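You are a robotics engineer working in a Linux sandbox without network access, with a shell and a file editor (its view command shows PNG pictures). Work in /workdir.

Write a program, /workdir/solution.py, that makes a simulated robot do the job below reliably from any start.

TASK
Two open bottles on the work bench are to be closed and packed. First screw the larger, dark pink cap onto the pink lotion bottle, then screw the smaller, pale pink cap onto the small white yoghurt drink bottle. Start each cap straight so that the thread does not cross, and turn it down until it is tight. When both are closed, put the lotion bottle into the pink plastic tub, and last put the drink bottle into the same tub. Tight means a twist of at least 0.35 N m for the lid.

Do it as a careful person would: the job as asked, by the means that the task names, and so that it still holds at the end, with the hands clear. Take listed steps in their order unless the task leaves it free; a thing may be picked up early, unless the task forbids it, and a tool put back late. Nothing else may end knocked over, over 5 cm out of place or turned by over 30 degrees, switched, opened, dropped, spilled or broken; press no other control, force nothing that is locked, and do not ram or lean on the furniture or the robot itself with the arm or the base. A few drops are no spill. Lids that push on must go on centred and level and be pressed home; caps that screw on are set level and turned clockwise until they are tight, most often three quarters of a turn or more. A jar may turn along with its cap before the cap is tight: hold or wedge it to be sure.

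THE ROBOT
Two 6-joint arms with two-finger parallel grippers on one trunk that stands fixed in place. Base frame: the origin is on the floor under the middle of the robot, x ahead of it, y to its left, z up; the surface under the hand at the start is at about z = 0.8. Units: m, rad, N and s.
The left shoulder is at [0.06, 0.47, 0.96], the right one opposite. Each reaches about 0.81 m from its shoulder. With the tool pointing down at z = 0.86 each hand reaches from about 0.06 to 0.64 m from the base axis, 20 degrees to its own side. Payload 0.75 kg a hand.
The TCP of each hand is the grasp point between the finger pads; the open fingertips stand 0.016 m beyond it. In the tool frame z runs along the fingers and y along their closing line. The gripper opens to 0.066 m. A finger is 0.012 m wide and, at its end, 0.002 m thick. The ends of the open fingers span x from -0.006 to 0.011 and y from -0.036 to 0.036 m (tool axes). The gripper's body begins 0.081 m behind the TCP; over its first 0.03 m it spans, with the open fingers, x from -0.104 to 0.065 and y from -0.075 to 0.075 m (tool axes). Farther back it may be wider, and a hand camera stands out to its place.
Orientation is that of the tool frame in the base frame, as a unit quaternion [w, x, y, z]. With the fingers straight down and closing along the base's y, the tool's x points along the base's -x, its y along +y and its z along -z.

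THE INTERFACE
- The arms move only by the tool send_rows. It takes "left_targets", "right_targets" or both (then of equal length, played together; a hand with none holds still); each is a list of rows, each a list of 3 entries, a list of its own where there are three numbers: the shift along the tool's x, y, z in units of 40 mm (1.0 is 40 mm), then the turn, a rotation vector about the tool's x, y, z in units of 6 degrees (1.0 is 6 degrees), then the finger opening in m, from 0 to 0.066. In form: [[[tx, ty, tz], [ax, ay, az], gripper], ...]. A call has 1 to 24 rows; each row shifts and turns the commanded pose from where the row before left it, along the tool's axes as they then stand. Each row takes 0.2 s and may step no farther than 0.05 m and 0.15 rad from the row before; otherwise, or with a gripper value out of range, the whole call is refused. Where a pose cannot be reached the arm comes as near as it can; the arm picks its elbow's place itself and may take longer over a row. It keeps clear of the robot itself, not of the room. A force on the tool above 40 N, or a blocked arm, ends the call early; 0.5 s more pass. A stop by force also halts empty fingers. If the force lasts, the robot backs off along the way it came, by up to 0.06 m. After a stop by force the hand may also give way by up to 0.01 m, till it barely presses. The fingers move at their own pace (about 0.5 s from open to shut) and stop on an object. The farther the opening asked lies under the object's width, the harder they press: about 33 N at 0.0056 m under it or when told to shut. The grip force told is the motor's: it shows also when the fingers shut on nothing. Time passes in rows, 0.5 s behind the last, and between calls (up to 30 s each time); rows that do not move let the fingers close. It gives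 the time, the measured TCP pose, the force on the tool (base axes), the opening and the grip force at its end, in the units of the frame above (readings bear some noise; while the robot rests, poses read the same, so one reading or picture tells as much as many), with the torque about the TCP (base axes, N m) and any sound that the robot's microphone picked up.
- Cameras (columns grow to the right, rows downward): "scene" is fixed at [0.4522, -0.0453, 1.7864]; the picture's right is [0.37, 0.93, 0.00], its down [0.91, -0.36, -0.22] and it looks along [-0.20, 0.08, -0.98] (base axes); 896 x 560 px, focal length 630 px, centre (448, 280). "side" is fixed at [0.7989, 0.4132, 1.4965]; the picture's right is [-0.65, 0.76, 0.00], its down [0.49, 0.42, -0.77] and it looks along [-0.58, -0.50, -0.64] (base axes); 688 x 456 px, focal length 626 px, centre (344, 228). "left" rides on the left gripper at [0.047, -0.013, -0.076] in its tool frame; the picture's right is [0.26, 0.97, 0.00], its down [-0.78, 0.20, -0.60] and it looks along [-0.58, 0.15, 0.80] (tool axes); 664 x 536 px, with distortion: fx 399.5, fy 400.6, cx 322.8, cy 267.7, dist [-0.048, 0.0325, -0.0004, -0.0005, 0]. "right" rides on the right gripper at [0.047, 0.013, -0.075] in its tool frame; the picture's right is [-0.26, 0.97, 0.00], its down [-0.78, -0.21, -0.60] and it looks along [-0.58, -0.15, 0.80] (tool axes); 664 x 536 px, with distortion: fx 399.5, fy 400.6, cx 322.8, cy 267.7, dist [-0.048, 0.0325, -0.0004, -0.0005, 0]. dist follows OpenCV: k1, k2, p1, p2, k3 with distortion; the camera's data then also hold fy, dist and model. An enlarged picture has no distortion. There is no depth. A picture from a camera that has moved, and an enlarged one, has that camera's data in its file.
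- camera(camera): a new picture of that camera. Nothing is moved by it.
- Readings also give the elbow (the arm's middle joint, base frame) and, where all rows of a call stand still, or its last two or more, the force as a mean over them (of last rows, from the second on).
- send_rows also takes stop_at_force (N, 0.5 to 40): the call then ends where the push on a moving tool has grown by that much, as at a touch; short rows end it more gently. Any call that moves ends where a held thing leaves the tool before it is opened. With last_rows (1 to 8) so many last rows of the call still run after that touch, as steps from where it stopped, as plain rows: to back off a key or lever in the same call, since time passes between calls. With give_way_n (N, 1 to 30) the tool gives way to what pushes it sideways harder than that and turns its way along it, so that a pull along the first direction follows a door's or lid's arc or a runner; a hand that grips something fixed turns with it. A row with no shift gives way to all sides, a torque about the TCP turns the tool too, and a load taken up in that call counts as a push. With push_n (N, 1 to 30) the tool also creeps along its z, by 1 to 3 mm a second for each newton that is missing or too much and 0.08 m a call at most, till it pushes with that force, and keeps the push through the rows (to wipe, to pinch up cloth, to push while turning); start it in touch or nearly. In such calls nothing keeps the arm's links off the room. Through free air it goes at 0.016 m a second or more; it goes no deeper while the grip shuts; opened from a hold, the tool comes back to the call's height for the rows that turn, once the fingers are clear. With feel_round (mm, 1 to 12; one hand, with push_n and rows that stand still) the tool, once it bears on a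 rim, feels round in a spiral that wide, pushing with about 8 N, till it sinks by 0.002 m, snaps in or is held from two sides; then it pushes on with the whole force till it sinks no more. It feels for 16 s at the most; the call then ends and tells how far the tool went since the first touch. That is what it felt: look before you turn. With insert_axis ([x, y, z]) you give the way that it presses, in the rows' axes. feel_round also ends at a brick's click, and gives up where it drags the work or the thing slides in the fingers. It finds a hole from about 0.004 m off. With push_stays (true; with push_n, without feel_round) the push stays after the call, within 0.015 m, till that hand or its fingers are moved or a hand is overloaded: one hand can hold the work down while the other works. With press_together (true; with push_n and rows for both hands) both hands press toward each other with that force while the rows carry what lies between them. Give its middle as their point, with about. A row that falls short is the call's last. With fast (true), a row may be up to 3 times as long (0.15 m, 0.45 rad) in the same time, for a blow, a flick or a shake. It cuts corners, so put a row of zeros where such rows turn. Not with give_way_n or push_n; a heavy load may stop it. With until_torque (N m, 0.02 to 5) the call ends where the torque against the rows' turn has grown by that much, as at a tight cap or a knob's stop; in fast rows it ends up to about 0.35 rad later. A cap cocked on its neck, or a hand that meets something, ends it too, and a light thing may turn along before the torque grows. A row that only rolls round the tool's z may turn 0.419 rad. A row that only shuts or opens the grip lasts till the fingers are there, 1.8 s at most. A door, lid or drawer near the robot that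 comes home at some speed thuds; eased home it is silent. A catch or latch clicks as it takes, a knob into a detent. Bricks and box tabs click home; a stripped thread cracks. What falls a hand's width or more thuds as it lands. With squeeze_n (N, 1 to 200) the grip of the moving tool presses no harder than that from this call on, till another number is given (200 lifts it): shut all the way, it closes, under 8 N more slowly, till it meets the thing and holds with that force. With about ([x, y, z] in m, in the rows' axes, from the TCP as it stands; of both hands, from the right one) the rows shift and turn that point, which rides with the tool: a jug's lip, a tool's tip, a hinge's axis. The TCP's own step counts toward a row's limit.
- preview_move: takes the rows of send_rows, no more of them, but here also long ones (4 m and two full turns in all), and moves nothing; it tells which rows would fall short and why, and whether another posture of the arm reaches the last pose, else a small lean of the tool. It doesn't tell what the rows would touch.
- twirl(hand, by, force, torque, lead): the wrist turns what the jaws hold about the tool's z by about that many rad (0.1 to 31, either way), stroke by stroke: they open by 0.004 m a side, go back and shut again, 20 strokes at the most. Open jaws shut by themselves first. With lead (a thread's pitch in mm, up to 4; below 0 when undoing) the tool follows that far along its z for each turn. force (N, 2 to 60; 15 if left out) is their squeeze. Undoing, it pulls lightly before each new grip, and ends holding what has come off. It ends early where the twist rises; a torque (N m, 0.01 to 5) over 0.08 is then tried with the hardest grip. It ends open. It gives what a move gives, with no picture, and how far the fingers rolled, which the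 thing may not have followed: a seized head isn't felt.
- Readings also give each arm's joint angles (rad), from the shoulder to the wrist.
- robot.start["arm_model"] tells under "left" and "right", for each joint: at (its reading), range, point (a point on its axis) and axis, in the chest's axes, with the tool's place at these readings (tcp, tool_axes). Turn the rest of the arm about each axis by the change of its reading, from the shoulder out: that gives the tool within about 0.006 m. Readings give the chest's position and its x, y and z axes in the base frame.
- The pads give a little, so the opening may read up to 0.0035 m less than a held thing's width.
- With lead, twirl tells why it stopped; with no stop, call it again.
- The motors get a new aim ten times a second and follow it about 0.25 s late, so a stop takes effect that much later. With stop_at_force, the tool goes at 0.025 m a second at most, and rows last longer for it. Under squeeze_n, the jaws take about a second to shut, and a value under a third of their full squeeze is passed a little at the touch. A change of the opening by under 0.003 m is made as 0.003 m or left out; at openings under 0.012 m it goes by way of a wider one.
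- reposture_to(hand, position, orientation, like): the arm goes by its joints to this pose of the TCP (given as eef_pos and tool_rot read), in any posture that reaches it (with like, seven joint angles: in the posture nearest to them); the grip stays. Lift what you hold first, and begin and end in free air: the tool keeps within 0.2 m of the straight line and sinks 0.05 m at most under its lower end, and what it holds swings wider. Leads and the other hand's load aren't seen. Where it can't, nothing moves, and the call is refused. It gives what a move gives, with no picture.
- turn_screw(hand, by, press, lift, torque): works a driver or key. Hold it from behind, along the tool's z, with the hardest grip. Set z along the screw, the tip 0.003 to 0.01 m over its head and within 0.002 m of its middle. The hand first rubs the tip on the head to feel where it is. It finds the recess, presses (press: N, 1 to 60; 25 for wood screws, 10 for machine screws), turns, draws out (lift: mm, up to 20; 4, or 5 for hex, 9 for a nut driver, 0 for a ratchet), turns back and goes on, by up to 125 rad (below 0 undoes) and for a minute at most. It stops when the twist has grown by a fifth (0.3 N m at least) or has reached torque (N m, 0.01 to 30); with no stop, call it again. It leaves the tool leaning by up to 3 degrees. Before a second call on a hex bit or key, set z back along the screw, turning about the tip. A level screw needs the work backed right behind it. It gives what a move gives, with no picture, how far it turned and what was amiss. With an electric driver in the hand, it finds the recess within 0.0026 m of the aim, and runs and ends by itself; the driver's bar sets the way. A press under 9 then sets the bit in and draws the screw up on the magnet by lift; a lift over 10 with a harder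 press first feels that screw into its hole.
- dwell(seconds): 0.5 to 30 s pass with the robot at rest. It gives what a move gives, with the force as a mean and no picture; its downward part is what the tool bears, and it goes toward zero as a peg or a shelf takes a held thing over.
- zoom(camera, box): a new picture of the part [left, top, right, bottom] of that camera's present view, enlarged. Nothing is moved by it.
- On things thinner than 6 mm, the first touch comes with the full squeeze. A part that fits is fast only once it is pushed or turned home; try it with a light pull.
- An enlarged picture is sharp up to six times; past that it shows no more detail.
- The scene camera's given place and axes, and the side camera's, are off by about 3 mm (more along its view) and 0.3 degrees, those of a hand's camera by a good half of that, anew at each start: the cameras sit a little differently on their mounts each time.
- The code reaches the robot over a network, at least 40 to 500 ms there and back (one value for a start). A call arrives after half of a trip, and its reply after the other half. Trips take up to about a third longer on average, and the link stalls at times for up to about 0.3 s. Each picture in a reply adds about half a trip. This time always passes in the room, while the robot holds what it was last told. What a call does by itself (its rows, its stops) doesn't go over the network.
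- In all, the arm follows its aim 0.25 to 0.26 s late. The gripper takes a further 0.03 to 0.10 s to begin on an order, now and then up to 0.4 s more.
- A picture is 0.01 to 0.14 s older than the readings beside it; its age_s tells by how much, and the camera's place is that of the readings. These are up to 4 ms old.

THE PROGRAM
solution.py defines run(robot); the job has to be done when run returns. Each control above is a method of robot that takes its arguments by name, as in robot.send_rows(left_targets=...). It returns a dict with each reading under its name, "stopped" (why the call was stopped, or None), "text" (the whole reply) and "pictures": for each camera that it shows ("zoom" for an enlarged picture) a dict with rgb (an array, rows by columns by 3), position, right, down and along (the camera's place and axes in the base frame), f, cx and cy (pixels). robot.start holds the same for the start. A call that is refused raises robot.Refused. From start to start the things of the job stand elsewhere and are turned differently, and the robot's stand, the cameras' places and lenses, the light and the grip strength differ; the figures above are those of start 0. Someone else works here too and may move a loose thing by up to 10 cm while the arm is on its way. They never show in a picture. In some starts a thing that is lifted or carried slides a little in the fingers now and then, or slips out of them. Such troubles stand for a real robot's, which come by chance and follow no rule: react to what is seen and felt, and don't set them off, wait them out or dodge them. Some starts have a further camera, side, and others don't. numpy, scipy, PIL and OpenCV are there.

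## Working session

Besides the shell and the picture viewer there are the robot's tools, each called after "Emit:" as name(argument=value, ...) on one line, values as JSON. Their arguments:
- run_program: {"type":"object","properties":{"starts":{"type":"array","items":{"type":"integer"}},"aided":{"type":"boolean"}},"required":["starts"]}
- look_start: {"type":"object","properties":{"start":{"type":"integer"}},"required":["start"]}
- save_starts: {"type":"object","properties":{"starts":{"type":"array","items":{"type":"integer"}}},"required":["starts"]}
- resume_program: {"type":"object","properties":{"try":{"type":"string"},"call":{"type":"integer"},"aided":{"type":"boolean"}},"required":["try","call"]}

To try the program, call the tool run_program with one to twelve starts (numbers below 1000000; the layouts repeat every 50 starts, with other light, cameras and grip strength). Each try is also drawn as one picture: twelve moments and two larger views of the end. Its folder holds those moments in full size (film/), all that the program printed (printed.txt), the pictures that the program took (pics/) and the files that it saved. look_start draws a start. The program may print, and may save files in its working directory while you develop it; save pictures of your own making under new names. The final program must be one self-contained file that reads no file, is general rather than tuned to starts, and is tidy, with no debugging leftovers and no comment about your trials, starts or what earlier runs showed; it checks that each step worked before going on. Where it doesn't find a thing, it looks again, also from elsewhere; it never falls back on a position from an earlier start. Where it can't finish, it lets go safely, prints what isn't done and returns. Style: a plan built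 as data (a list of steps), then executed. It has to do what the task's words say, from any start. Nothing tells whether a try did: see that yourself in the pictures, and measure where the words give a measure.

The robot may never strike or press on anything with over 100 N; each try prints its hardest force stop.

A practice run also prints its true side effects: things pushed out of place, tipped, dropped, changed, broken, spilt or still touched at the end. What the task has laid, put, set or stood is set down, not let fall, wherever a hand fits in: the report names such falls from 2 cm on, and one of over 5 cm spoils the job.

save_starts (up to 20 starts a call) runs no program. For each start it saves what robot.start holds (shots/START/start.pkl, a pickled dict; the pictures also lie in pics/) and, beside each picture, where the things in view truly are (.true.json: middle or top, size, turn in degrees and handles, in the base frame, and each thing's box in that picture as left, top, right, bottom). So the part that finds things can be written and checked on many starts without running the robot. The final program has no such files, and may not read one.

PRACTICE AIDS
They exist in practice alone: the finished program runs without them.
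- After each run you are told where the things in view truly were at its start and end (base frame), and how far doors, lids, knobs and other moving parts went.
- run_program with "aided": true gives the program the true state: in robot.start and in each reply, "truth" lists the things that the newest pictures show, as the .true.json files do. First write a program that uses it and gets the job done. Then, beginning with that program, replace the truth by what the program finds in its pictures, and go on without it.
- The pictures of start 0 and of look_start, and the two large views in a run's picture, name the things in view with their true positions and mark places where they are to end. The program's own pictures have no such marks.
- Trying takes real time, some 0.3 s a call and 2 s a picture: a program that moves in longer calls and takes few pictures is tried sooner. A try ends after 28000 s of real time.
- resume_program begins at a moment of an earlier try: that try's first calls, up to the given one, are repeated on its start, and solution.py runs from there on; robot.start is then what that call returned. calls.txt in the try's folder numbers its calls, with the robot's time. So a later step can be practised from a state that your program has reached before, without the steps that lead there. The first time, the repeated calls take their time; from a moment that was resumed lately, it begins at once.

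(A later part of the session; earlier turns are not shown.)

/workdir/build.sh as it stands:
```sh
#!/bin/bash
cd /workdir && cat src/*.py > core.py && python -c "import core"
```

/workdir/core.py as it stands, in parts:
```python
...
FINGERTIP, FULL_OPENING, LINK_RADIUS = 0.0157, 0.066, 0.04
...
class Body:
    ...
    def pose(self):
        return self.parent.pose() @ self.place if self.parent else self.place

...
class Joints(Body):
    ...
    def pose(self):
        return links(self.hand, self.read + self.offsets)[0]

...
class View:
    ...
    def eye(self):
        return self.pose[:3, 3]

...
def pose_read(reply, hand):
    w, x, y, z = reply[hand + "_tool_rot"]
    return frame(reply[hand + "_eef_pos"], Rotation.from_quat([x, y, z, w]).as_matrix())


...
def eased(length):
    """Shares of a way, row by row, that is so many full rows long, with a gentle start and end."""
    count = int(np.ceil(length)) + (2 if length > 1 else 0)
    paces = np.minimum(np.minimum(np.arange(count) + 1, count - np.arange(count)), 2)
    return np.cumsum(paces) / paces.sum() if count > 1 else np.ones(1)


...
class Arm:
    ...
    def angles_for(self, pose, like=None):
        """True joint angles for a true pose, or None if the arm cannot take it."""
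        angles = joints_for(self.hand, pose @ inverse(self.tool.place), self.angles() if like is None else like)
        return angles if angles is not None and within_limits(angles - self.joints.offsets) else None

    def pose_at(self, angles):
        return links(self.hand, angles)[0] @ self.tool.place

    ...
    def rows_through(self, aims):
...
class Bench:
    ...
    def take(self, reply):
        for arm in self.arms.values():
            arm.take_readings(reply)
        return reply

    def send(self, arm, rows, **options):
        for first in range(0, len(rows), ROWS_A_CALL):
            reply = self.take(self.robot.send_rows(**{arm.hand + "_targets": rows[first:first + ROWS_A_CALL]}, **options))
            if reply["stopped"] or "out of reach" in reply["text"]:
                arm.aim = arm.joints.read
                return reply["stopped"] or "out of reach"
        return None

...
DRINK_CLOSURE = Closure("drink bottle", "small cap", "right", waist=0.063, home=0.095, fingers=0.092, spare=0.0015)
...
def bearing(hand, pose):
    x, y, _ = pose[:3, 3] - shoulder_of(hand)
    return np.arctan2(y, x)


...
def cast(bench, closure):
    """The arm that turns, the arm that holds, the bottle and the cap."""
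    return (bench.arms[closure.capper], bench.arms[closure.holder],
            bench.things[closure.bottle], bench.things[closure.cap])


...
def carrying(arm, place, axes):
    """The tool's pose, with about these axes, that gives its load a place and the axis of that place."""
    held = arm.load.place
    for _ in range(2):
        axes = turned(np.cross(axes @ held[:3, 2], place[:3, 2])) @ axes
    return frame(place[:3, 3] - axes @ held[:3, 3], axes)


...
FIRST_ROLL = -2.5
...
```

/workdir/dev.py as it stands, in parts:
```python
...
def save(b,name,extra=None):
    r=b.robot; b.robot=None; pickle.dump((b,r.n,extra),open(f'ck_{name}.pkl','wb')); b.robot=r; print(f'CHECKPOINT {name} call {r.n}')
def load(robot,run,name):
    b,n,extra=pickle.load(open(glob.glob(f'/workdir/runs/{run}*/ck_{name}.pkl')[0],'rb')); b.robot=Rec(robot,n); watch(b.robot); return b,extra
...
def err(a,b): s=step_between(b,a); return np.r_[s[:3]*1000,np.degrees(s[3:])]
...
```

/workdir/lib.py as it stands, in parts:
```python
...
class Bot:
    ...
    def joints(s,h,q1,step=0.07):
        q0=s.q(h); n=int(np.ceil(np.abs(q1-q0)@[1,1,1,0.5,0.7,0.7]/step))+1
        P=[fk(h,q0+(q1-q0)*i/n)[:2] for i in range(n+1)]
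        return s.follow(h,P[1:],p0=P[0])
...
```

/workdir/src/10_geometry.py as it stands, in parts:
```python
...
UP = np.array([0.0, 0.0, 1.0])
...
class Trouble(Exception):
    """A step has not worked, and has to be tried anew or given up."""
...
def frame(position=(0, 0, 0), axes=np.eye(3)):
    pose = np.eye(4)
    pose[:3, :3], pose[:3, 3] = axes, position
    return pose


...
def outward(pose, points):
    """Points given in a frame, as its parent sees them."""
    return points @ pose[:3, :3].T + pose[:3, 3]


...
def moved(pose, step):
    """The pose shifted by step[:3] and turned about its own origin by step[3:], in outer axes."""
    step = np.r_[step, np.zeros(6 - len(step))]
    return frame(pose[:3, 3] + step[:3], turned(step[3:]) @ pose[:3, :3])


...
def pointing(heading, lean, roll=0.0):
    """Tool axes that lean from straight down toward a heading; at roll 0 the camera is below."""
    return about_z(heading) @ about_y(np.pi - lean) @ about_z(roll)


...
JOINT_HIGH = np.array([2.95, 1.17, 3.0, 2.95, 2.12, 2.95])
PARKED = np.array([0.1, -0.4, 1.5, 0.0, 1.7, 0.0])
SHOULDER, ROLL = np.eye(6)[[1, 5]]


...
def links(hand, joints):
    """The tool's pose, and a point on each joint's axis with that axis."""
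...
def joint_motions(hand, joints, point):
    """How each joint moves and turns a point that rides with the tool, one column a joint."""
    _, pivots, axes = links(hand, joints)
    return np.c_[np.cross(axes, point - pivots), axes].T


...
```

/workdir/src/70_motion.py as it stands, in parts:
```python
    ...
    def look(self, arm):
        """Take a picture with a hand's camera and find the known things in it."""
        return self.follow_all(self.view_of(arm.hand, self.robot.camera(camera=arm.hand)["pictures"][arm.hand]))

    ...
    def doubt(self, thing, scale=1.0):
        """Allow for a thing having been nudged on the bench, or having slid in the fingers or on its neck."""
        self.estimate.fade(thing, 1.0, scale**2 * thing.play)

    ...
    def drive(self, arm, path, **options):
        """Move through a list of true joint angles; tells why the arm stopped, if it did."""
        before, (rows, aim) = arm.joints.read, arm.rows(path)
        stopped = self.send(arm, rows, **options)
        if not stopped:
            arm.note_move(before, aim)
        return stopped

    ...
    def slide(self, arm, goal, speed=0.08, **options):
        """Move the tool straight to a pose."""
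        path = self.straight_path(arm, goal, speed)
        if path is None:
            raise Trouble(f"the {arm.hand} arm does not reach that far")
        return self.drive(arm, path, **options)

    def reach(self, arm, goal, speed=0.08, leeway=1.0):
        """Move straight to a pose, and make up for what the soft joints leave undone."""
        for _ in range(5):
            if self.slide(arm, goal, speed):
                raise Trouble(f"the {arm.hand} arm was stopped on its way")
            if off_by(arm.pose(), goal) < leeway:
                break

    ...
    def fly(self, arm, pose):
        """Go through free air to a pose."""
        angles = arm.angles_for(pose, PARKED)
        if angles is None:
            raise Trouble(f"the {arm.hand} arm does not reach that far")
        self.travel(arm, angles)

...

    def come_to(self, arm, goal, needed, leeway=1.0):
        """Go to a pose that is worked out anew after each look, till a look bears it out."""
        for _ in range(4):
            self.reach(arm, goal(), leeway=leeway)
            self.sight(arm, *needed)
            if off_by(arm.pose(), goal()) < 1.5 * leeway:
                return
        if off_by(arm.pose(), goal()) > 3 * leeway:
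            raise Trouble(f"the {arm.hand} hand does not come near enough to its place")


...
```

```bash
cd /workdir && cat runs/024*/log.txt | cut -c1-420
```

```text
===== f 0.003 0
  054_right sma:0.90/0.97/0.77 dri:0.66/0.88/0.41  est [ 2.9 -0.5 12.3] t0.8 bt0.5 true [ 3. -1. 13.] ct0 bt0 bz800
  055_left dri:0.93/0.99/0.53 tub:0.79/0.91/0.33 sma:0.63/0.78/0.20  est [ 2.8 -0.5 12.7] t0.5 bt0.4 true [ 3. -1. 13.] ct0 bt0 bz800
force [13.5 16.9 16.7]
  057_right sma:0.90/0.96/0.78 dri:0.63/0.98/0.37  est [ 5.1  0.6 -0.1] t0.3 bt0.5 true [5. 0. 0.] ct1 bt0 bz800
  058_left dri:0.89/0.99/0.44 tub:0.72/0.85/0.30 sma:0.48/1.00/0.16  est [ 5.   0.6 -0. ] t0.3 bt0.6 true [5. 0. 0.] ct1 bt0 bz800
  [59] TEXT the right tool went since the first touch: [0.0081, -0.0079, -0.0002]
force [ 9.5 13.2 20.9] t 16.200000000000003
  060_right sma:0.87/0.97/0.78 dri:0.72/1.00/0.40  est [14.8 -5.2 -0.1] t0.6 bt1.5 true [16. -5.  0.] ct1 bt2 bz800
  061_left dri:0.94/0.96/0.46 tub:0.70/0.73/0.28  est [14.6 -5.2 -0.4] t0.7 bt1.7 true [16. -5.  0.] ct1 bt2 bz800
===== f -0.002 0.002
  064_right sma:0.87/0.99/0.79 dri:0.76/0.96/0.47  est [-2.2  2.2  9.1] t0.8 bt1.3 true [-1.  3.  8.] ct2 bt1 bz800
  065_left dri:0.94/0.98/0.50 tub:0.77/0.96/0.33 sma:0.63/0.78/0.21  est [-2.1  2.2  9.4] t0.6 bt1.2 true [-1.  3.  9.] ct2 bt1 bz800
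force [16.1 18.9  1.6]
  067_right sma:0.86/1.00/0.78 dri:0.56/0.90/0.34  est [-1.3  1.9  1.4] t0.4 bt1.6 true [0. 2. 1.] ct1 bt1 bz800
  068_left dri:0.94/0.99/0.45 tub:0.72/0.91/0.33 sma:0.68/0.83/0.17  est [-1.2  1.9  1.1] t0.5 bt1.4 true [0. 1. 1.] ct1 bt1 bz800
  [69] TEXT the right tool went since the first touch: [0.0038, -0.0012, -0.0013]
force [-1.   6.6 10.3] t 18.400000000000006
  070_right sma:0.85/0.98/0.78 dri:0.57/0.96/0.35  est [-2.4 -0.6  0.6] t4.0 bt2.3 true [ 0. -2. -2.] ct3 bt1 bz800
  071_left dri:0.84/0.97/0.41 tub:0.78/0.92/0.30 sma:0.57/0.72/0.12  est [-2.7 -0.8 -0.7] t4.1 bt2.2 true [ 0. -2. -2.] ct3 bt1 bz800
===== s 0.003 0
  074_right sma:0.88/0.97/0.80 dri:0.73/0.98/0.36  est [ 2.  -0.2 14.9] t1.5 bt3.9 true [ 7.  0. 14.] ct2 bt2 bz800
  075_left dri:0.83/0.93/0.52 tub:0.72/0.84/0.30 sma:0.41/0.06/0.23  est [ 2.  -0.  15.3] t1.1 bt2.8 true [ 7.  0. 14.] ct2 bt2 bz800
force [-1.1 -1.1  8.1]
  077_right sma:0.89/0.97/0.79 dri:0.72/0.96/0.33  est [ 1.7 -0.7  1.4] t1.2 bt3.8 true [ 8.  1. -1.] ct3 bt2 bz800
  078_left dri:0.70/0.96/0.43 tub:0.68/0.93/0.31 sma:0.53/0.01/0.18  est [ 1.9 -0.3  1.1] t0.7 bt3.1 true [ 8.  1. -1.] ct3 bt2 bz800
 k 0  est [3.3 1.1 0.9] t0.6 bt3.3 true [9. 2. 0.] ct3 bt2 bz799 [15.9 17.8  8. ]
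 k 5  est [3.8 1.5 1.1] t0.6 bt3.1 true [ 9.  2. -1.] ct3 bt2 bz800 [-17.4 -17.5   2.3]
 k 10  est [4.5 1.6 1. ] t0.9 bt3.2 true [10.  3.  0.] ct2 bt2 bz799 [12.6 14.1  6.6]
 k 15  est [4.2 1.3 1.1] t0.2 bt3.0 true [10.  2. -1.] ct3 bt2 bz800 [-17.  -18.4   1.3]
 k 20  est [6.  3.1 0.9] t0.7 bt3.1 true [11.  4. -1.] ct3 bt2 bz800 [18.  21.6  8. ]
 k 25  est [7.  1.3 0.7] t0.6 bt3.1 true [13.  2. -1.] ct3 bt2 bz800 [-18.2 -18.    0.7]
  085_right sma:0.85/0.97/0.78 dri:0.53/0.98/0.34  est [6.1 0.8 1.2] t1.3 bt3.7 true [13.  2. -1.] ct3 bt2 bz800
  086_left dri:0.81/0.96/0.46 tub:0.68/0.93/0.28 sma:0.43/1.00/0.20  est [7.3 1.5 1. ] t0.7 bt2.5 true [13.  2. -1.] ct3 bt2 bz800
===== s -0.002 0.002
  091_right sma:0.88/0.95/0.78 dri:0.57/0.94/0.36  est [ 1.3  2.  11.6] t1.8 bt0.9 true [ 3.  2. 10.] ct3 bt2 bz800
  092_left dri:0.92/0.95/0.50 tub:0.78/0.97/0.31 sma:0.72/0.87/0.25  est [ 1.3  2.3 10.5] t1.2 bt1.7 true [ 3.  2. 10.] ct3 bt2 bz800
force [18.8 22.7  2.7]
  094_right sma:0.87/0.98/0.77 dri:0.67/0.96/0.44  est [-2.9  0.8 -0.2] t0.3 bt2.1 true [0. 1. 0.] ct2 bt2 bz800
  095_left dri:0.91/0.94/0.42 tub:0.69/0.95/0.31 sma:0.62/0.77/0.18  est [-2.7  1.2 -0.8] t0.5 bt2.1 true [0. 1. 0.] ct2 bt2 bz800
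 k 0  est [-3.7  4.3  0.7] t0.6 bt2.1 true [0. 4. 1.] ct2 bt2 bz800 [11.3 14.8  0.7]
 k 5  est [-1.4 -0.6  0.1] t0.5 bt2.2 true [1. 0. 1.] ct2 bt2 bz800 [-16.6 -20.6  -4.7]
 k 10  est [-4.3  3.8 -0.8] t0.5 bt2.2 true [-2.  4.  0.] ct2 bt2 bz800 [17.1 21.7  4.9]
 k 15  est [-0.3 -0.4 -0.9] t0.2 bt2.2 true [2. 0. 0.] ct2 bt2 bz800 [-16.8 -20.4  -4.7]
 k 20  est [-2.5  4.2 -1.1] t0.7 bt2.1 true [1. 4. 0.] ct2 bt2 bz800 [19.3 22.6  3.7]
 k 25  est [ 0.9  0.6 -0.6] t0.4 bt2.1 true [4. 1. 0.] ct2 bt2 bz800 [-16.5 -20.6  -4.4]
  102_right sma:0.89/0.97/0.77 dri:0.59/0.95/0.37  est [ 0.5  0.1 -0.5] t0.5 bt2.2 true [5. 1. 0.] ct2 bt2 bz800
  103_left dri:0.92/0.96/0.41 tub:0.73/0.88/0.31 sma:0.58/0.81/0.17  est [ 1.6  0.5 -1.2] t0.6 bt1.7 true [5. 1. 0.] ct2 bt2 bz800
```

```bash
cd /workdir && cat >> src/70_motion.py <<'EOF'


    def raised(self, arm, pose, height):
        """The pose from which the shoulder alone brings the hand down by a height to this pose."""
        angles = arm.angles_for(pose)
        if angles is None:
            raise Trouble(f"the {arm.hand} arm does not reach that far")
        return arm.pose_at(angles + SHOULDER * height / joint_motions(arm.hand, angles, pose[:3, 3])[2, 1])

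    def lower(self, arm, goal, short):
        """Line the fingertips up with a goal by the wrist and sink by the shoulder till they are `short` of it.

        With the waist and the elbow at rest, their friction cannot spoil the aim. Tells how far out of line
        the fingertips were.
        """
        angles, tip = arm.angles(), outward(arm.pose(), UP * FINGERTIP)
        motions, step = joint_motions(arm.hand, angles, tip)[:3], np.zeros(6)
        step[[1, 3, 4]] = np.linalg.solve(motions[:, [1, 3, 4]], outward(goal, UP * FINGERTIP) - tip)
        step[1] = max(step[1] + short / motions[2, 1], 0)
        if self.drive(arm, [angles + share * step for share in eased(np.linalg.norm(motions @ step) / 0.003)]):
            raise Trouble(f"the {arm.hand} arm was stopped on its way")
        return np.linalg.norm(motions[:, 3:] @ step[3:])
EOF
python - <<'EOF'
p='/workdir/src/10_geometry.py'; s=open(p).read()
s=s.replace("PARKED = np.array([0.1, -0.4, 1.5, 0.0, 1.7, 0.0])\n","PARKED = np.array([0.1, -0.4, 1.5, 0.0, 1.7, 0.0])\nSHOULDER, ROLL = np.eye(6)[[1, 5]]\n")
open(p,'w').write(s)
p='/workdir/src/70_motion.py'; s=open(p).read()
s=s.replace("np.eye(6)[5]","ROLL").replace("np.eye(6)[1]","SHOULDER").replace("\n\n\n\n    def come_to","\n\n    def come_to")
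open(p,'w').write(s)
EOF
./build.sh
cat > solution.py <<'EOF'
import sys; sys.path.insert(0,'/workdir')
from dev import *
def run(robot):
    b,_=load(robot,'023','held'); sys.stdout=open('log.txt','w',buffering=1)
    c=DRINK_CLOSURE
    arm, holder, bottle, cap = cast(b, c); rim=bottle.shape.height
    def at(): return carrying(arm, bottle.pose() @ frame((0,0,rim)), pointing(bearing(arm.hand, bottle.pose()), 0, FIRST_ROLL))
    def both(): b.look(arm); b.look(holder)
    try:
        b.fly(arm,b.raised(arm,at(),0.04)); b.doubt(cap,2); both()
        for rep in range(3):
            print('=====')
            b.reach(arm,b.raised(arm,at(),0.024),leeway=2.5); print('err',err(arm.pose(),b.raised(arm,at(),0.024))); b.doubt(cap); b.doubt(bottle); both()
            for h in (0.016,0.008,0.004,0.004,0.004,-0.005):
                m=b.lower(arm,at(),h); print('h',h,'was',round(m*1e3,2),err(arm.pose(),b.raised(arm,at(),h)),arm.force)
                if h in(0.016,0.008,-0.005): both()
            if rep<2: b.slide(arm,moved(arm.pose(),UP*0.012)); b.slide(arm,moved(arm.pose(),(0.004,-0.003,0.03)))
        save(b,'seated')
    except Exception: traceback.print_exc(file=sys.stdout)
EOF
```

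```text
(no output)
```

Emit:
resume_program(try="023_start0", call=34, aided=true)

```text
start 0: the program ran to its end; ended at 103 s after 56 calls; force stops 0; side effects: drink is still touched; drink/cap is still touched; picture: runs/025_start0/film.png
truly, at the start (base frame, m): lotion bottle middle [0.367, 0.138, 0.858], turned 14.0 degrees; yoghurt drink middle [0.375, -0.056, 0.851], turned 66.0 degrees; pink strainer tub top [0.534, -0.083, 0.804], turned 171.0 degrees; lid middle [0.3, 0.18, 0.81], turned -90.0 degrees; lid middle [0.3, -0.2, 0.805], turned -90.0 degrees; pink strainer tub middle [0.534, -0.083, 0.876], turned 171.0 degrees; stiff noodle dough bar middle [0.5, 0.31, 0.821], turned -86.0 degrees
truly, at the end (base frame, m): lotion bottle middle [0.367, 0.138, 0.858], turned 14.0 degrees; yoghurt drink middle [0.375, -0.058, 0.852], turned 65.0 degrees; pink strainer tub top [0.534, -0.083, 0.804], turned 171.0 degrees; lid middle [0.374, -0.058, 0.905], turned 57.0 degrees; pink strainer tub middle [0.534, -0.083, 0.876], turned 171.0 degrees; lid middle [0.3, 0.18, 0.81], turned -90.0 degrees; cup sealer power switch middle [0.627, -0.205, 0.817], turned to -10.0 degrees (shut -10.0, open 10.0); stiff noodle dough bar middle [0.5, 0.31, 0.821], turned -86.0 degrees; cake press lever middle [0.726, 0.12, 0.977], turned to -0.0 degrees (shut 0.0, open 44.0); stiff noodle dough bar middle [0.555, 0.31, 0.821], turned -91.0 degrees; pastry board middle [0.57, 0.305, 0.806], turned -90.0 degrees; chilled bean paste portion middle [0.63, 0.28, 0.828], turned -90.0 degrees; sesame mill drawer middle [0.794, -0.05, 0.835], slid to 0.0 (shut 0.0, open 0.074); mung bean cake press middle [0.755, 0.12, 0.85], turned -90.0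 degrees
truly, parts that move: cup sealer power switch turns from -10 (shut) to 10 (open) degrees: -10 at the start, -10 to -10 on the way, -10 at the end; cup sealer lever turns from 0 (shut) to 44 (open) degrees: -0 at the start, -0 to -0 on the way, -0 at the end; clip drawer slides from 0 (shut) to 328 (open) mm: 0 at the start, 0 to 0 on the way, 0 at the end; cake press lever turns from 0 (shut) to 44 (open) degrees: -0 at the start, -0 to -0 on the way, -0 at the end; sesame mill drawer slides from 0 (shut) to 74 (open) mm: 0 at the start, 0 to 0 on the way, 0 at the end; sesame mill crank turns from 0 (shut) to 360 (open) degrees: -0 at the start, -0 to -0 on the way, -0 at the end
```

```bash
cd /workdir && cat runs/025*/log.txt | cut -c1-220
```

```text
  038_right sma:0.85/0.98/0.76 dri:0.60/0.99/0.48 lot:0.82/1.00/0.21 lar:0.85/0.75/0.22  est [ 1.4  5.7 41.5] t4.5 bt0.4 true [ 1.  5. 40.] ct5 bt0 bz800
  039_left sma:0.74/0.90/0.44 dri:0.92/0.98/0.52 tub:0.74/0.93/0.32  est [ 1.7  5.7 42.1] t4.9 bt0.4 true [ 1.  5. 40.] ct5 bt0 bz800
=====
err [-0.5  -0.6  -0.49 -0.24 -0.01  0.43]
  041_right sma:0.85/0.96/0.76 dri:0.65/0.97/0.51  est [ 0.8  0.8 22.9] t2.4 bt0.4 true [ 0.  0. 21.] ct3 bt0 bz800
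  042_left dri:0.92/0.97/0.52 tub:0.71/0.93/0.32 sma:0.69/0.96/0.27  est [ 1.   0.6 22.8] t2.9 bt0.4 true [ 0.  0. 21.] ct3 bt0 bz800
h 0.016 was 0.57 [-0.27 -0.87 -0.64  0.36 -0.29  0.45] [-3.6 -4.2  1. ]
  044_right sma:0.81/0.96/0.78 dri:0.65/0.96/0.49  est [ 0.6  0.4 15.3] t2.2 bt0.4 true [ 0.  0. 14.] ct2 bt0 bz800
  045_left dri:0.93/0.99/0.53 tub:0.71/0.87/0.32 sma:0.67/0.83/0.22  est [ 0.6  0.3 14.9] t2.3 bt0.4 true [ 0.  0. 14.] ct2 bt0 bz800
h 0.008 was 0.69 [-1.62 -0.88 -1.18  0.55  0.03  0.35] [-3.6 -3.9  3. ]
  047_right sma:0.83/0.95/0.79 dri:0.66/0.93/0.46  est [-1.2  0.   6.8] t1.3 bt0.3 true [-1. -1.  7.] ct1 bt0 bz800
  048_left dri:0.91/0.98/0.49 tub:0.82/0.93/0.32 sma:0.59/0.88/0.18  est [-1.2 -0.   6.8] t1.4 bt0.4 true [-1. -1.  7.] ct1 bt0 bz800
h 0.004 was 1.69 [-0.29 -1.15  0.01  0.66 -0.27  0.28] [-2.4 -2.1  4.3]
h 0.004 was 0.99 [-0.5  -0.26  0.11  0.87 -0.24  0.15] [-2.6 -2.8  3.7]
h 0.004 was 0.43 [ 0.56  0.84 -0.09  1.16 -0.48  0.15] [4.3 5.8 6.6]
h -0.005 was 1.38 [ 1.25 -0.81  4.98  1.1  -0.82  0.27] [-6.5 -8.8  3. ]
  053_right sma:0.88/0.96/0.79 dri:0.51/0.96/0.40  est [ 1.1 -1.1 -0.1] t0.8 bt0.4 true [ 1. -1.  0.] ct1 bt0 bz800
  054_left tub:0.82/0.94/0.33 dri:0.88/0.97/0.41 sma:0.64/0.79/0.12  est [ 1.1 -1.1 -0.1] t0.8 bt0.4 true [ 1. -1.  0.] ct1 bt0 bz800
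=====
err [ 0.31  0.35 -0.44  0.02 -0.24 -0.33]
  059_right sma:0.88/0.96/0.79 dri:0.64/0.98/0.47  est [ 1.3  2.5 23.9] t2.4 bt0.3 true [ 1.  2. 23.] ct3 bt0 bz800
  060_left dri:0.91/0.97/0.53 tub:0.74/0.93/0.33 sma:0.69/0.97/0.30  est [ 1.5  2.4 24.4] t3.0 bt0.4 true [ 1.  2. 23.] ct3 bt0 bz800
h 0.016 was 1.35 [-0.76  0.74  6.08  0.33 -0.9  -0.23] [-0.8 -1.4  3.5]
  062_right sma:0.88/0.97/0.79 dri:0.69/0.99/0.48  est [ 0.6  2.1 22.1] t2.5 bt0.4 true [ 0.  2. 21.] ct3 bt0 bz800
  063_left dri:0.92/0.98/0.52 tub:0.77/0.94/0.33 sma:0.64/0.91/0.26  est [ 0.7  2.1 21.7] t2.7 bt0.4 true [ 0.  2. 20.] ct3 bt0 bz800
h 0.008 was 1.01 [-0.66 -0.7   0.39 -0.45 -0.58 -0.22] [1.9 3.2 4.7]
  065_right sma:0.86/0.96/0.78 dri:0.63/0.97/0.38  est [ 0.1 -0.5  8.3] t1.0 bt0.4 true [0. 0. 8.] ct1 bt0 bz800
  066_left dri:0.91/0.97/0.50 tub:0.74/0.94/0.33 sma:0.63/0.87/0.16  est [ 0.  -0.6  8.3] t1.1 bt0.4 true [0. 0. 8.] ct1 bt0 bz800
h 0.004 was 1.31 [-0.79  1.27 -1.03 -0.02 -0.77 -0.12] [2.1 1.9 5.8]
h 0.004 was 1.45 [-0.08  0.29 -2.2  -0.37 -0.91 -0.01] [-7.1 -8.4 -0.9]
h 0.004 was 0.48 [-0.07  0.2  -2.3  -0.38 -0.9  -0.01] [-3.9 -3.8  0.6]
h -0.005 was 0.42 [-0.58 -0.51  4.95  0.06 -1.32 -0.08] [-0.2  0.1  8.6]
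  071_right sma:0.88/0.96/0.78 dri:0.56/0.96/0.39  est [-0.6 -1.  -0.2] t0.9 bt0.5 true [-1.  0.  0.] ct1 bt0 bz800
  072_left tub:0.74/0.94/0.33 dri:0.89/0.97/0.38 sma:0.60/0.83/0.11  est [-0.6 -1.  -0.2] t0.9 bt0.5 true [-1.  0.  0.] ct1 bt0 bz800
=====
err [-1.48  0.22  0.26 -0.03  0.04  0.21]
  077_right sma:0.87/0.96/0.78 dri:0.66/0.98/0.51  est [-0.6  2.2 24.3] t2.2 bt0.3 true [-1.  2. 24.] ct3 bt0 bz800
  078_left dri:0.91/0.97/0.53 tub:0.76/0.92/0.31 sma:0.69/0.92/0.31  est [-0.3  2.1 25.1] t2.9 bt0.4 true [-1.  2. 24.] ct3 bt0 bz800
h 0.016 was 1.53 [-1.38 -0.49  4.24  0.25 -0.98  0.32] [-5.3 -7.7  0.4]
  080_right sma:0.83/0.96/0.77 dri:0.71/0.96/0.51  est [-0.   1.  20.3] t2.5 bt0.4 true [ 0.  1. 19.] ct2 bt0 bz800
  081_left dri:0.91/0.96/0.53 tub:0.76/0.95/0.32 sma:0.68/0.95/0.25  est [ 0.1  1.1 20.2] t2.7 bt0.5 true [ 0.  1. 19.] ct2 bt0 bz800
h 0.008 was 0.82 [-0.13  0.44  1.42  0.22 -1.29  0.35] [1.6 2.3 6.7]
  083_right sma:0.86/0.97/0.77 dri:0.55/0.97/0.37  est [0.8 1.1 9.4] t1.9 bt0.4 true [1. 1. 9.] ct2 bt0 bz800
  084_left dri:0.92/0.98/0.51 tub:0.78/0.92/0.31 sma:0.69/0.85/0.19  est [0.9 1.  9.1] t2.0 bt0.4 true [0. 1. 8.] ct2 bt0 bz800
h 0.004 was 0.47 [-0.26 -0.11 -0.37  0.12 -1.05  0.35] [2.6 4.2 5.2]
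h 0.004 was 0.07 [-0.34 -0.3  -1.08  0.   -1.03  0.36] [2.4 2.6 4.7]
h 0.004 was 0.21 [-0.35  0.32 -2.86  0.23 -1.07  0.37] [5.3 7.3 6.5]
h -0.005 was 0.62 [-0.34  0.76  1.18  0.49 -1.3   0.39] [-4.8 -7.8  2.7]
  089_right sma:0.88/0.97/0.77 dri:0.51/0.96/0.39  est [-0.7  0.4 -4. ] t0.8 bt0.4 true [-1.  0. -4.] ct1 bt1 bz800
  090_left tub:0.70/0.95/0.30 dri:0.83/0.99/0.39 sma:0.58/0.81/0.13  est [-0.7  0.4 -4. ] t0.8 bt0.5 true [-1.  0. -4.] ct1 bt1 bz800
CHECKPOINT seated call 90
```

```bash
cd /workdir && cat > solution.py <<'EOF'
import sys; sys.path.insert(0,'/workdir')
from dev import *
def run(robot):
    b,_=load(robot,'023','held'); sys.stdout=open('log.txt','w',buffering=1)
    c=DRINK_CLOSURE
    arm, holder, bottle, cap = cast(b, c); rim=bottle.shape.height
    def at(): return carrying(arm, bottle.pose() @ frame((0,0,rim)), pointing(bearing(arm.hand, bottle.pose()), 0, FIRST_ROLL))
    np.set_printoptions(precision=1,suppress=True)
    try:
        b.fly(arm,b.raised(arm,at(),0.06)); b.lower(arm,at(),0.045)
        q0=arm.joints.read.copy(); a0=arm.aim.copy(); t0=b.robot.last['time_s']
        def show(tag): print(f"{tag:8s} t {b.robot.last['time_s']-t0:5.1f} aim",(arm.aim-a0)[:5]*1e3,'q',(arm.joints.read-q0)[:5]*1e3,'F',arm.force,'M',(arm.moment*100).round())
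        def go(j,d):
            aim=arm.aim+np.eye(6)[j]*d; rows=arm.rows_through([arm.aim,aim]); arm.aim=aim; b.send(arm,rows); show(f'j{j} {d*1e3:+.0f}')
        for s in (0.5,1,2,4): b.take(b.robot.dwell(seconds=s)); show('dwell')
        for j in (4,3):
            for d in [2]*5+[-2]*6+[2]*3: go(j,d*1e-3)
        for d in [3]*4+[-4]*7+[4]*7: go(1,d*1e-3)
        for s in (1,4): b.take(b.robot.dwell(seconds=s)); show('dwell')
    except Exception: traceback.print_exc(file=sys.stdout)
EOF
```

```text
(no output)
```

Emit:
resume_program(try="023_start0", call=34)

```text
start 0: the program ran to its end; ended at 116 s after 55 calls; force stops 0; side effects: drink is still touched; drink/cap is still touched; picture: runs/026_start0/film.png
truly, at the start (base frame, m): lotion bottle middle [0.367, 0.138, 0.858], turned 14.0 degrees; yoghurt drink middle [0.375, -0.056, 0.851], turned 66.0 degrees; pink strainer tub top [0.534, -0.083, 0.804], turned 171.0 degrees; lid middle [0.3, 0.18, 0.81], turned -90.0 degrees; lid middle [0.3, -0.2, 0.805], turned -90.0 degrees; pink strainer tub middle [0.534, -0.083, 0.876], turned 171.0 degrees; stiff noodle dough bar middle [0.5, 0.31, 0.821], turned -86.0 degrees
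truly, at the end (base frame, m): lotion bottle middle [0.367, 0.138, 0.858], turned 14.0 degrees; yoghurt drink middle [0.375, -0.058, 0.852], turned 66.0 degrees; pink strainer tub top [0.534, -0.083, 0.804], turned 171.0 degrees; lid middle [0.373, -0.056, 0.95], turned 57.0 degrees; pink strainer tub middle [0.534, -0.083, 0.876], turned 171.0 degrees; lid middle [0.3, 0.18, 0.81], turned -90.0 degrees; cup sealer power switch middle [0.627, -0.205, 0.817], turned to -10.0 degrees (shut -10.0, open 10.0); stiff noodle dough bar middle [0.5, 0.31, 0.821], turned -86.0 degrees; cake press lever middle [0.726, 0.12, 0.977], turned to -0.0 degrees (shut 0.0, open 44.0); stiff noodle dough bar middle [0.555, 0.31, 0.821], turned -91.0 degrees; pastry board middle [0.57, 0.305, 0.806], turned -90.0 degrees; chilled bean paste portion middle [0.63, 0.28, 0.828], turned -90.0 degrees; sesame mill drawer middle [0.794, -0.05, 0.835], slid to 0.0 (shut 0.0, open 0.074); mung bean cake press middle [0.755, 0.12, 0.85], turned -90.0 degrees
truly, parts that move: cup sealer power switch turns from -10 (shut) to 10 (open) degrees: -10 at the start, -10 to -10 on the way, -10 at the end; cake press lever turns from 0 (shut) to 44 (open) degrees: -0 at the start, -0 to -0 on the way, -0 at the end; sesame mill drawer slides from 0 (shut) to 74 (open) mm: 0 at the start, 0 to 0 on the way, 0 at the end
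```

```bash
cd /workdir && cat runs/026*/log.txt | cut -c1-220 | sed 's/  */ /g'
```

```text
dwell t 1.1 aim [0. 0. 0. 0. 0.] q [ 0. -0.1 0. 0. 0.6] F [-13. -17. -4.4] M [ 38. -29. 1.]
dwell t 2.7 aim [0. 0. 0. 0. 0.] q [ 0.1 0.6 -1.5 0. 1.2] F [-10.7 -16.2 -4.5] M [ 31. -24. 1.]
dwell t 5.2 aim [0. 0. 0. 0. 0.] q [ 0. 1.8 -3.8 0. 2.3] F [ -9. -12.9 -2.7] M [ 25. -15. -2.]
dwell t 9.8 aim [0. 0. 0. 0. 0.] q [ 0.2 2.9 -5.3 -0.1 2.9] F [-7.1 -9. -1.7] M [ 22. -14. 1.]
j4 +2 t 10.5 aim [0. 0. 0. 0. 2.] q [ 0.2 2.9 -5.3 -0.1 2.9] F [-6.5 -8.5 -0.9] M [ 18. -14. 3.]
j4 +2 t 11.3 aim [0. 0. 0. 0. 4.] q [ 0.2 3. -5.1 -0.1 2.7] F [-0.1 -1. 2.5] M [-4. 4. -1.]
j4 +2 t 12.1 aim [0. 0. 0. 0. 6.] q [-0.2 3.7 -5.6 1. 3.4] F [-0.9 -1.1 2.4] M [-3. 4. -3.]
j4 +2 t 12.9 aim [0. 0. 0. 0. 8.] q [ 0.4 4.2 -6.3 0. 8. ] F [-6.8 -8.1 -1.5] M [ 32. -36. -2.]
j4 +2 t 13.6 aim [ 0. 0. 0. 0. 10.] q [ 0.3 4.1 -5.8 0.1 7.8] F [-0.6 1.4 3.1] M [ 9. -16. 0.]
j4 -2 t 14.4 aim [0. 0. 0. 0. 8.] q [ 0.3 4.3 -5.7 0.1 7.7] F [1.2 2.6 2.7] M [ 8. -18. -3.]
j4 -2 t 15.2 aim [0. 0. 0. 0. 6.] q [ 0.4 3.3 -4.1 0.1 7.8] F [-5.4 -6.2 -1.1] M [ 20. -25. -3.]
j4 -2 t 16.0 aim [0. 0. 0. 0. 4.] q [ 0.4 3.4 -4. 0.1 7.6] F [-5.1 -6.2 -0.8] M [ 18. -20. -1.]
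j4 -2 t 16.7 aim [0. 0. 0. 0. 2.] q [ 0.3 4. -4.7 -1.4 8.4] F [-1. -2. 1.4] M [-26. 31. 5.]
j4 -2 t 17.5 aim [0. 0. 0. 0. 0.] q [ 0.5 4.2 -4.6 -1.5 8.6] F [-1.3 -2.6 2.2] M [-29. 27. 5.]
j4 -2 t 18.3 aim [ 0. 0. 0. 0. -2.] q [ 0.6 4.3 -4.9 -1.5 8.5] F [ -9. -12.8 -2.3] M [-4. 14. 2.]
j4 +2 t 19.0 aim [0. 0. 0. 0. 0.] q [ 1.1 4.4 -5. -2.5 7.5] F [ -7.7 -12.1 -2.1] M [-4. 13. 6.]
j4 +2 t 19.8 aim [0. 0. 0. 0. 2.] q [ 1.1 4.4 -5. -2.7 7.6] F [-2.5 -3.3 0.9] M [-15. 23. 1.]
j4 +2 t 20.6 aim [0. 0. 0. 0. 4.] q [ 1.2 4.4 -4.7 -2.6 6.8] F [-1.6 -3. 1.3] M [-14. 24. 2.]
j3 +2 t 21.4 aim [0. 0. 0. 2. 4.] q [ 0.7 4.8 -5. 1.6 7.6] F [1.3 2.2 2.8] M [-26. 8. -4.]
j3 +2 t 22.1 aim [0. 0. 0. 4. 4.] q [ 0.4 5.1 -5.4 1.6 7.5] F [-1.3 -1.8 0.7] M [ -3. -13. 1.]
j3 +2 t 22.9 aim [0. 0. 0. 6. 4.] q [ 0.4 5.1 -5.4 1.6 7.5] F [-5.8 -8.5 -1.5] M [ 7. -20. 1.]
j3 +2 t 23.7 aim [0. 0. 0. 8. 4.] q [ 0.6 5.6 -6.2 4. 8. ] F [-7.2 -9.6 -2.6] M [ 11. -23. 0.]
j3 +2 t 24.5 aim [ 0. 0. 0. 10. 4.] q [ 0.4 5.6 -6.2 4.4 8. ] F [-6.6 -8.2 -1.9] M [ 17. -19. 3.]
j3 -2 t 25.2 aim [0. 0. 0. 8. 4.] q [ 0.5 6. -6.9 4.4 8.4] F [-6.1 -8.3 -0.6] M [ -4. -11. 1.]
j3 -2 t 26.0 aim [0. 0. 0. 6. 4.] q [ 0.5 6.1 -6.8 4.4 8.2] F [-6.8 -7.2 -0.9] M [-1. -8. -2.]
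j3 -2 t 26.8 aim [0. 0. 0. 4. 4.] q [ 0.5 6.4 -7.3 4.4 8.2] F [ -9.5 -10.4 -2.6] M [ 2. -19. -4.]
j3 -2 t 27.5 aim [0. 0. 0. 2. 4.] q [ 0.7 6.6 -7.7 1.6 8.2] F [-3.9 -5.5 -0.2] M [-18. 24. 3.]
j3 -2 t 28.3 aim [0. 0. 0. 0. 4.] q [ 0.6 6.6 -7.3 1.6 7.5] F [4.3 4.6 5.2] M [-34. 35. 2.]
j3 -2 t 29.1 aim [ 0. 0. 0. -2. 4.] q [ 0.6 6.8 -7. 1.6 7.2] F [2.8 4.7 4.2] M [-29. 35. 3.]
j3 +2 t 29.9 aim [0. 0. 0. 0. 4.] q [ 0.5 6.9 -6.4 1.6 6.9] F [3.1 4.8 5.1] M [-28. 31. 0.]
j3 +2 t 30.6 aim [0. 0. 0. 2. 4.] q [ 0.7 6.8 -6.2 1.6 6.6] F [3.3 3.5 4. ] M [-27. 31. 0.]
j3 +2 t 31.4 aim [0. 0. 0. 4. 4.] q [ 0.6 6.8 -5.7 1.6 6.3] F [4.5 5.6 4.5] M [-26. 29. 3.]
j1 +3 t 32.2 aim [0. 3. 0. 4. 4.] q [ 0.9 7.5 -6.1 3.4 6.9] F [0.7 1.9 3.9] M [-27. 6. -1.]
j1 +3 t 33.0 aim [0. 6. 0. 4. 4.] q [-0. 7.7 -5. 3.3 2.6] F [5.7 7.7 7.5] M [-44. 21. 2.]
j1 +3 t 33.7 aim [0. 9. 0. 4. 4.] q [-0. 7.7 -4.1 3.3 2.2] F [2.6 4.2 6. ] M [-12. -3. -3.]
j1 +3 t 34.5 aim [ 0. 12. 0. 4. 4.] q [-0.3 7.5 -0.4 4.6 2.4] F [2.7 3.9 6.6] M [-44. 24. -1.]
j1 -4 t 35.3 aim [0. 8. 0. 4. 4.] q [-0.6 7.8 -0.3 4.5 2.3] F [-7.7 -7.3 0.1] M [ 21. -26. -3.]
j1 -4 t 36.1 aim [0. 4. 0. 4. 4.] q [-0.6 7.9 -0.8 4.6 5.4] F [-7.2 -9.2 -4. ] M [18. -8. 1.]
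j1 -4 t 36.8 aim [0. 0. 0. 4. 4.] q [-0.3 7.7 -0.9 2.9 5.7] F [ -9.2 -11.8 -5.1] M [ 41. -18. 4.]
j1 -4 t 37.6 aim [ 0. -4. 0. 4. 4.] q [ 0.1 7.7 -1.2 1.9 6.9] F [-2.9 -4. -2.1] M [4. 4. 1.]
j1 -4 t 38.4 aim [ 0. -8. 0. 4. 4.] q [-0.6 8.5 -4.9 2.9 9.9] F [-1.2 -2.6 -2.2] M [-24. 14. 3.]
j1 -4 t 39.2 aim [ 0. -12. 0. 4. 4.] q [-0.3 7.4 -3.4 1.8 7.2] F [-3.4 -3.3 -2.7] M [ 1. -11. 1.]
j1 -4 t 39.9 aim [ 0. -16. 0. 4. 4.] q [-0.6 7.4 -4.1 2.9 9.3] F [-7.2 -9.1 -7.4] M [ 36. -33. 3.]
j1 +4 t 40.7 aim [ 0. -12. 0. 4. 4.] q [-0.5 7.3 -4.7 2.9 9.6] F [2.5 1.5 0.2] M [-18. 7. -3.]
j1 +4 t 41.5 aim [ 0. -8. 0. 4. 4.] q [-0.1 8.1 -5.3 1.8 7.9] F [7.6 8.3 4. ] M [-37. 30. 2.]
j1 +4 t 42.2 aim [ 0. -4. 0. 4. 4.] q [-0.6 8.1 -5.2 2.9 5.7] F [ 0.2 -0.6 -1. ] M [9. 0. 3.]
j1 +4 t 43.0 aim [0. 0. 0. 4. 4.] q [ 0.4 7. -1.4 1.9 2. ] F [ 9.5 11.2 6.6] M [-31. 34. 4.]
j1 +4 t 43.8 aim [0. 4. 0. 4. 4.] q [ 0.1 7.6 -2. 5.6 3. ] F [-4.6 -3.7 -1.8] M [ 22. -28. 0.]
j1 +4 t 44.6 aim [0. 8. 0. 4. 4.] q [ 0.5 7.5 -1.4 4.5 1.6] F [5.8 7.6 7.7] M [-43. 23. -1.]
j1 +4 t 45.3 aim [ 0. 12. 0. 4. 4.] q [ 0.1 7.9 -1.7 5.6 2.7] F [-6.7 -9.2 -1.7] M [ 28. -28. -2.]
dwell t 46.9 aim [ 0. 12. 0. 4. 4.] q [ 0.1 8.1 -1.4 5.6 2.4] F [-5.7 -6.6 0.7] M [ 15. -23. -1.]
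dwell t 51.5 aim [ 0. 12. 0. 4. 4.] q [-0.3 9.9 -2.2 6. 3.5] F [-4.5 -5.4 0.4] M [ 10. -19. -5.]
```

```bash
cd /workdir && cat > solution.py <<'EOF'
import sys; sys.path.insert(0,'/workdir')
from dev import *
def run(robot):
    b,_=load(robot,'023','held'); sys.stdout=open('log.txt','w',buffering=1)
    c=DRINK_CLOSURE
    arm, holder, bottle, cap = cast(b, c); rim=bottle.shape.height
    def at(): return carrying(arm, bottle.pose() @ frame((0,0,rim)), pointing(bearing(arm.hand, bottle.pose()), 0, FIRST_ROLL))
    np.set_printoptions(precision=1,suppress=True)
    try:
        b.fly(arm,b.raised(arm,at(),0.07)); b.take(b.robot.dwell(seconds=30))
        q0=arm.joints.read.copy(); a0=arm.aim.copy(); p0=pose_read(b.robot.last,'right'); A0=links('right',a0)[0]
        def show(tag): print(f"{tag:8s} aim",(arm.aim-a0)[:5]*1e3,'q',(arm.joints.read-q0)[:5]*1e3,'raw',np.array(b.robot.last['right_joint angles'])[[0,1,3,4,5]]*1e3,'want',err(links('right',arm.aim)[0],A0)*[1,1,1,17.45,17.45,17.45],'got',err(pose_read(b.robot.last,'right'),p0)*[1,1,1,17.45,17.45,17.45],'F',arm.force)
        def go(j,d):
            aim=arm.aim+np.eye(6)[j]*d; rows=arm.rows_through([arm.aim,aim]); arm.aim=aim; b.send(arm,rows); b.take(b.robot.dwell(seconds=30)); show(f'j{j} {d*1e3:+.0f}')
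        show('')
        for d in [4]*6: go(1,d*1e-3)
        for d in [2]*6: go(4,d*1e-3)
        go(4,0); go(4,0)
    except Exception: traceback.print_exc(file=sys.stdout)
EOF
```

```text
(no output)
```

Emit:
resume_program(try="023_start0", call=34)

```text
start 0: the program ran to its end; ended at 532 s after 31 calls; force stops 0; side effects: drink is still touched; drink/cap is still touched; picture: runs/027_start0/film.png
truly, at the start (base frame, m): lotion bottle middle [0.367, 0.138, 0.858], turned 14.0 degrees; yoghurt drink middle [0.375, -0.056, 0.851], turned 66.0 degrees; pink strainer tub top [0.534, -0.083, 0.804], turned 171.0 degrees; lid middle [0.3, 0.18, 0.81], turned -90.0 degrees; lid middle [0.3, -0.2, 0.805], turned -90.0 degrees; pink strainer tub middle [0.534, -0.083, 0.876], turned 171.0 degrees; stiff noodle dough bar middle [0.5, 0.31, 0.821], turned -86.0 degrees
truly, at the end (base frame, m): lotion bottle middle [0.367, 0.138, 0.858], turned 14.0 degrees; yoghurt drink middle [0.375, -0.058, 0.851], turned 65.0 degrees; pink strainer tub top [0.534, -0.083, 0.804], turned 171.0 degrees; lid middle [0.376, -0.056, 0.96], turned 64.0 degrees; pink strainer tub middle [0.534, -0.083, 0.876], turned 171.0 degrees; lid middle [0.3, 0.18, 0.81], turned -90.0 degrees; cup sealer power switch middle [0.627, -0.205, 0.817], turned to -10.0 degrees (shut -10.0, open 10.0); stiff noodle dough bar middle [0.5, 0.31, 0.821], turned -86.0 degrees; cake press lever middle [0.726, 0.12, 0.977], turned to -0.0 degrees (shut 0.0, open 44.0); stiff noodle dough bar middle [0.555, 0.31, 0.821], turned -91.0 degrees; pastry board middle [0.57, 0.305, 0.806], turned -90.0 degrees; chilled bean paste portion middle [0.63, 0.28, 0.828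], turned -90.0 degrees; sesame mill drawer middle [0.794, -0.05, 0.835], slid to 0.0 (shut 0.0, open 0.074); mung bean cake press middle [0.755, 0.12, 0.85], turned -90.0 degrees
truly, parts that move: cup sealer power switch turns from -10 (shut) to 10 (open) degrees: -10 at the start, -10 to -10 on the way, -10 at the end; cake press lever turns from 0 (shut) to 44 (open) degrees: -0 at the start, -0 to -0 on the way, -0 at the end; sesame mill drawer slides from 0 (shut) to 74 (open) mm: 0 at the start, 0 to 0 on the way, 0 at the end; sesame mill crank turns from 0 (shut) to 360 (open) degrees: -0 at the start, -0 to -0 on the way, -0 at the end
```

```bash
cd /workdir && cat runs/027*/log.txt | cut -c1-320 | sed 's/  */ /g'
```

```text
 aim [0. 0. 0. 0. 0.] q [0. 0. 0. 0. 0.] raw [ 909. 490. 1096. 21. 1447.] want [0. 0. 0. 0. 0. 0.] got [0. 0. 0. 0. 0. 0.] F [-3.1 -3.2 0.6]
j1 +4 aim [0. 4. 0. 0. 0.] q [-0.3 3.7 5.8 0.2 -4. ] raw [ 909. 494. 1101. 21. 1442.] want [ 0.1 0.1 -2.1 -3.2 2.5 -0. ] got [-0.1 -0.3 -3.7 -4.4 3.5 0.1] F [-1.6 -1.3 0.7]
j1 +4 aim [0. 8. 0. 0. 0.] q [-1.7 11.9 -6.2 1.9 7.4] raw [ 908. 503. 1089. 23. 1454.] want [ 0.2 0.3 -4.1 -6.3 4.9 0. ] got [ 0.5 -0.2 -4.3 -9. 9.1 -1.8] F [-3.6 -3.9 -0.1]
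j1 +4 aim [ 0. 12. 0. 0. 0.] q [-1.4 15.7 -0.9 1.9 3.7] raw [ 908. 508. 1094. 23. 1449.] want [ 0.3 0.4 -6.2 -9.5 7.4 0. ] got [ 0.2 -0.3 -7.9 -13.4 12.7 -1.7] F [-1.4 -1.6 1. ]
j1 +4 aim [ 0. 16. 0. 0. 0.] q [-0.4 18.1 4.6 0.4 -1.7] raw [ 908. 510. 1098. 21. 1445.] want [ 0.4 0.5 -8.3 -12.6 9.8 0. ] got [ 0. -0.2 -10.8 -15.4 12.4 0.2] F [-0.6 -1.5 0.2]
j1 +4 aim [ 0. 20. 0. 0. 0.] q [-0.5 23.7 -1.2 -0.2 2. ] raw [ 908. 515. 1094. 23. 1449.] want [ 0.5 0.6 -10.3 -15.8 12.3 0. ] got [ 0.5 0.2 -11.9 -19.5 14. -1.8] F [-2.6 -1.9 0.3]
j1 +4 aim [ 0. 24. 0. 0. 0.] q [-0.4 26.3 3.6 -1. -2.1] raw [ 908. 518. 1098. 19. 1445.] want [ 0.5 0.7 -12.4 -18.9 14.7 0. ] got [ 0.5 0. -14.7 -21.8 15.7 0.2] F [-2.2 -2.6 -0.7]
j4 +2 aim [ 0. 24. 0. 0. 2.] q [-0.4 28.3 3.1 -1. -0.7] raw [ 908. 520. 1098. 19. 1447.] want [ 0.3 0.4 -12.4 -20.5 16. 0. ] got [ 0.4 -0.1 -15.6 -24. 17.5 0.3] F [-0.5 -1.3 0.3]
j4 +2 aim [ 0. 24. 0. 0. 4.] q [-1.1 26.8 10.7 0.2 -3.2] raw [ 908. 518. 1105. 19. 1443.] want [ 0.1 0.1 -12.5 -22.1 17.2 0.1] got [ -0.2 -1.1 -17.2 -26.4 21.3 -1.6] F [ 0.5 2.2 -0.7]
j4 +2 aim [ 0. 24. 0. 0. 6.] q [ 0.8 29.3 1.3 -3.9 7.8] raw [ 909. 520. 1096. 16. 1454.] want [ -0.2 -0.2 -12.5 -23.7 18.4 0.1] got [ -0.4 -1.1 -15.7 -32.4 20.6 0.2] F [-1.4 -1.2 0.4]
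j4 +2 aim [ 0. 24. 0. 0. 8.] q [ 1.3 30.3 1.1 -4.9 8.4] raw [ 909. 522. 1096. 16. 1454.] want [ -0.4 -0.6 -12.5 -25.3 19.6 0.2] got [ -0.5 -1.1 -16.1 -34.4 20.3 0.1] F [-0.1 -0.5 0.1]
j4 +2 aim [ 0. 24. 0. 0. 10.] q [-1.1 31.9 -1.3 0.4 15.5] raw [ 908. 524. 1094. 21. 1463.] want [ -0.7 -0.9 -12.6 -26.8 20.9 0.2] got [ -0.9 -1.9 -16.3 -35.3 28.3 0.3] F [ 0. -0.6 -0.5]
j4 +2 aim [ 0. 24. 0. 0. 12.] q [-1.7 32.5 -1.3 1.8 16. ] raw [ 908. 524. 1094. 21. 1463.] want [ -0.9 -1.2 -12.6 -28.4 22.1 0.3] got [ -0.9 -2. -16.6 -35.5 30.4 -1.6] F [-0.9 -0.7 -0.1]
j4 +0 aim [ 0. 24. 0. 0. 12.] q [-1.7 32.7 -1. 1.8 15.7] raw [ 908. 524. 1094. 21. 1463.] want [ -0.9 -1.2 -12.6 -28.4 22.1 0.3] got [ -0.9 -2. -16.8 -35.5 30.4 -1.6] F [ 0.1 0. -0.7]
j4 +0 aim [ 0. 24. 0. 0. 12.] q [-0.7 32.2 -0.4 -0.4 15.9] raw [ 908. 524. 1094. 21. 1463.] want [ -0.9 -1.2 -12.6 -28.4 22.1 0.3] got [ -1.1 -2.1 -16.7 -37.2 28.2 -1.8] F [-0.2 0.6 0.3]
```

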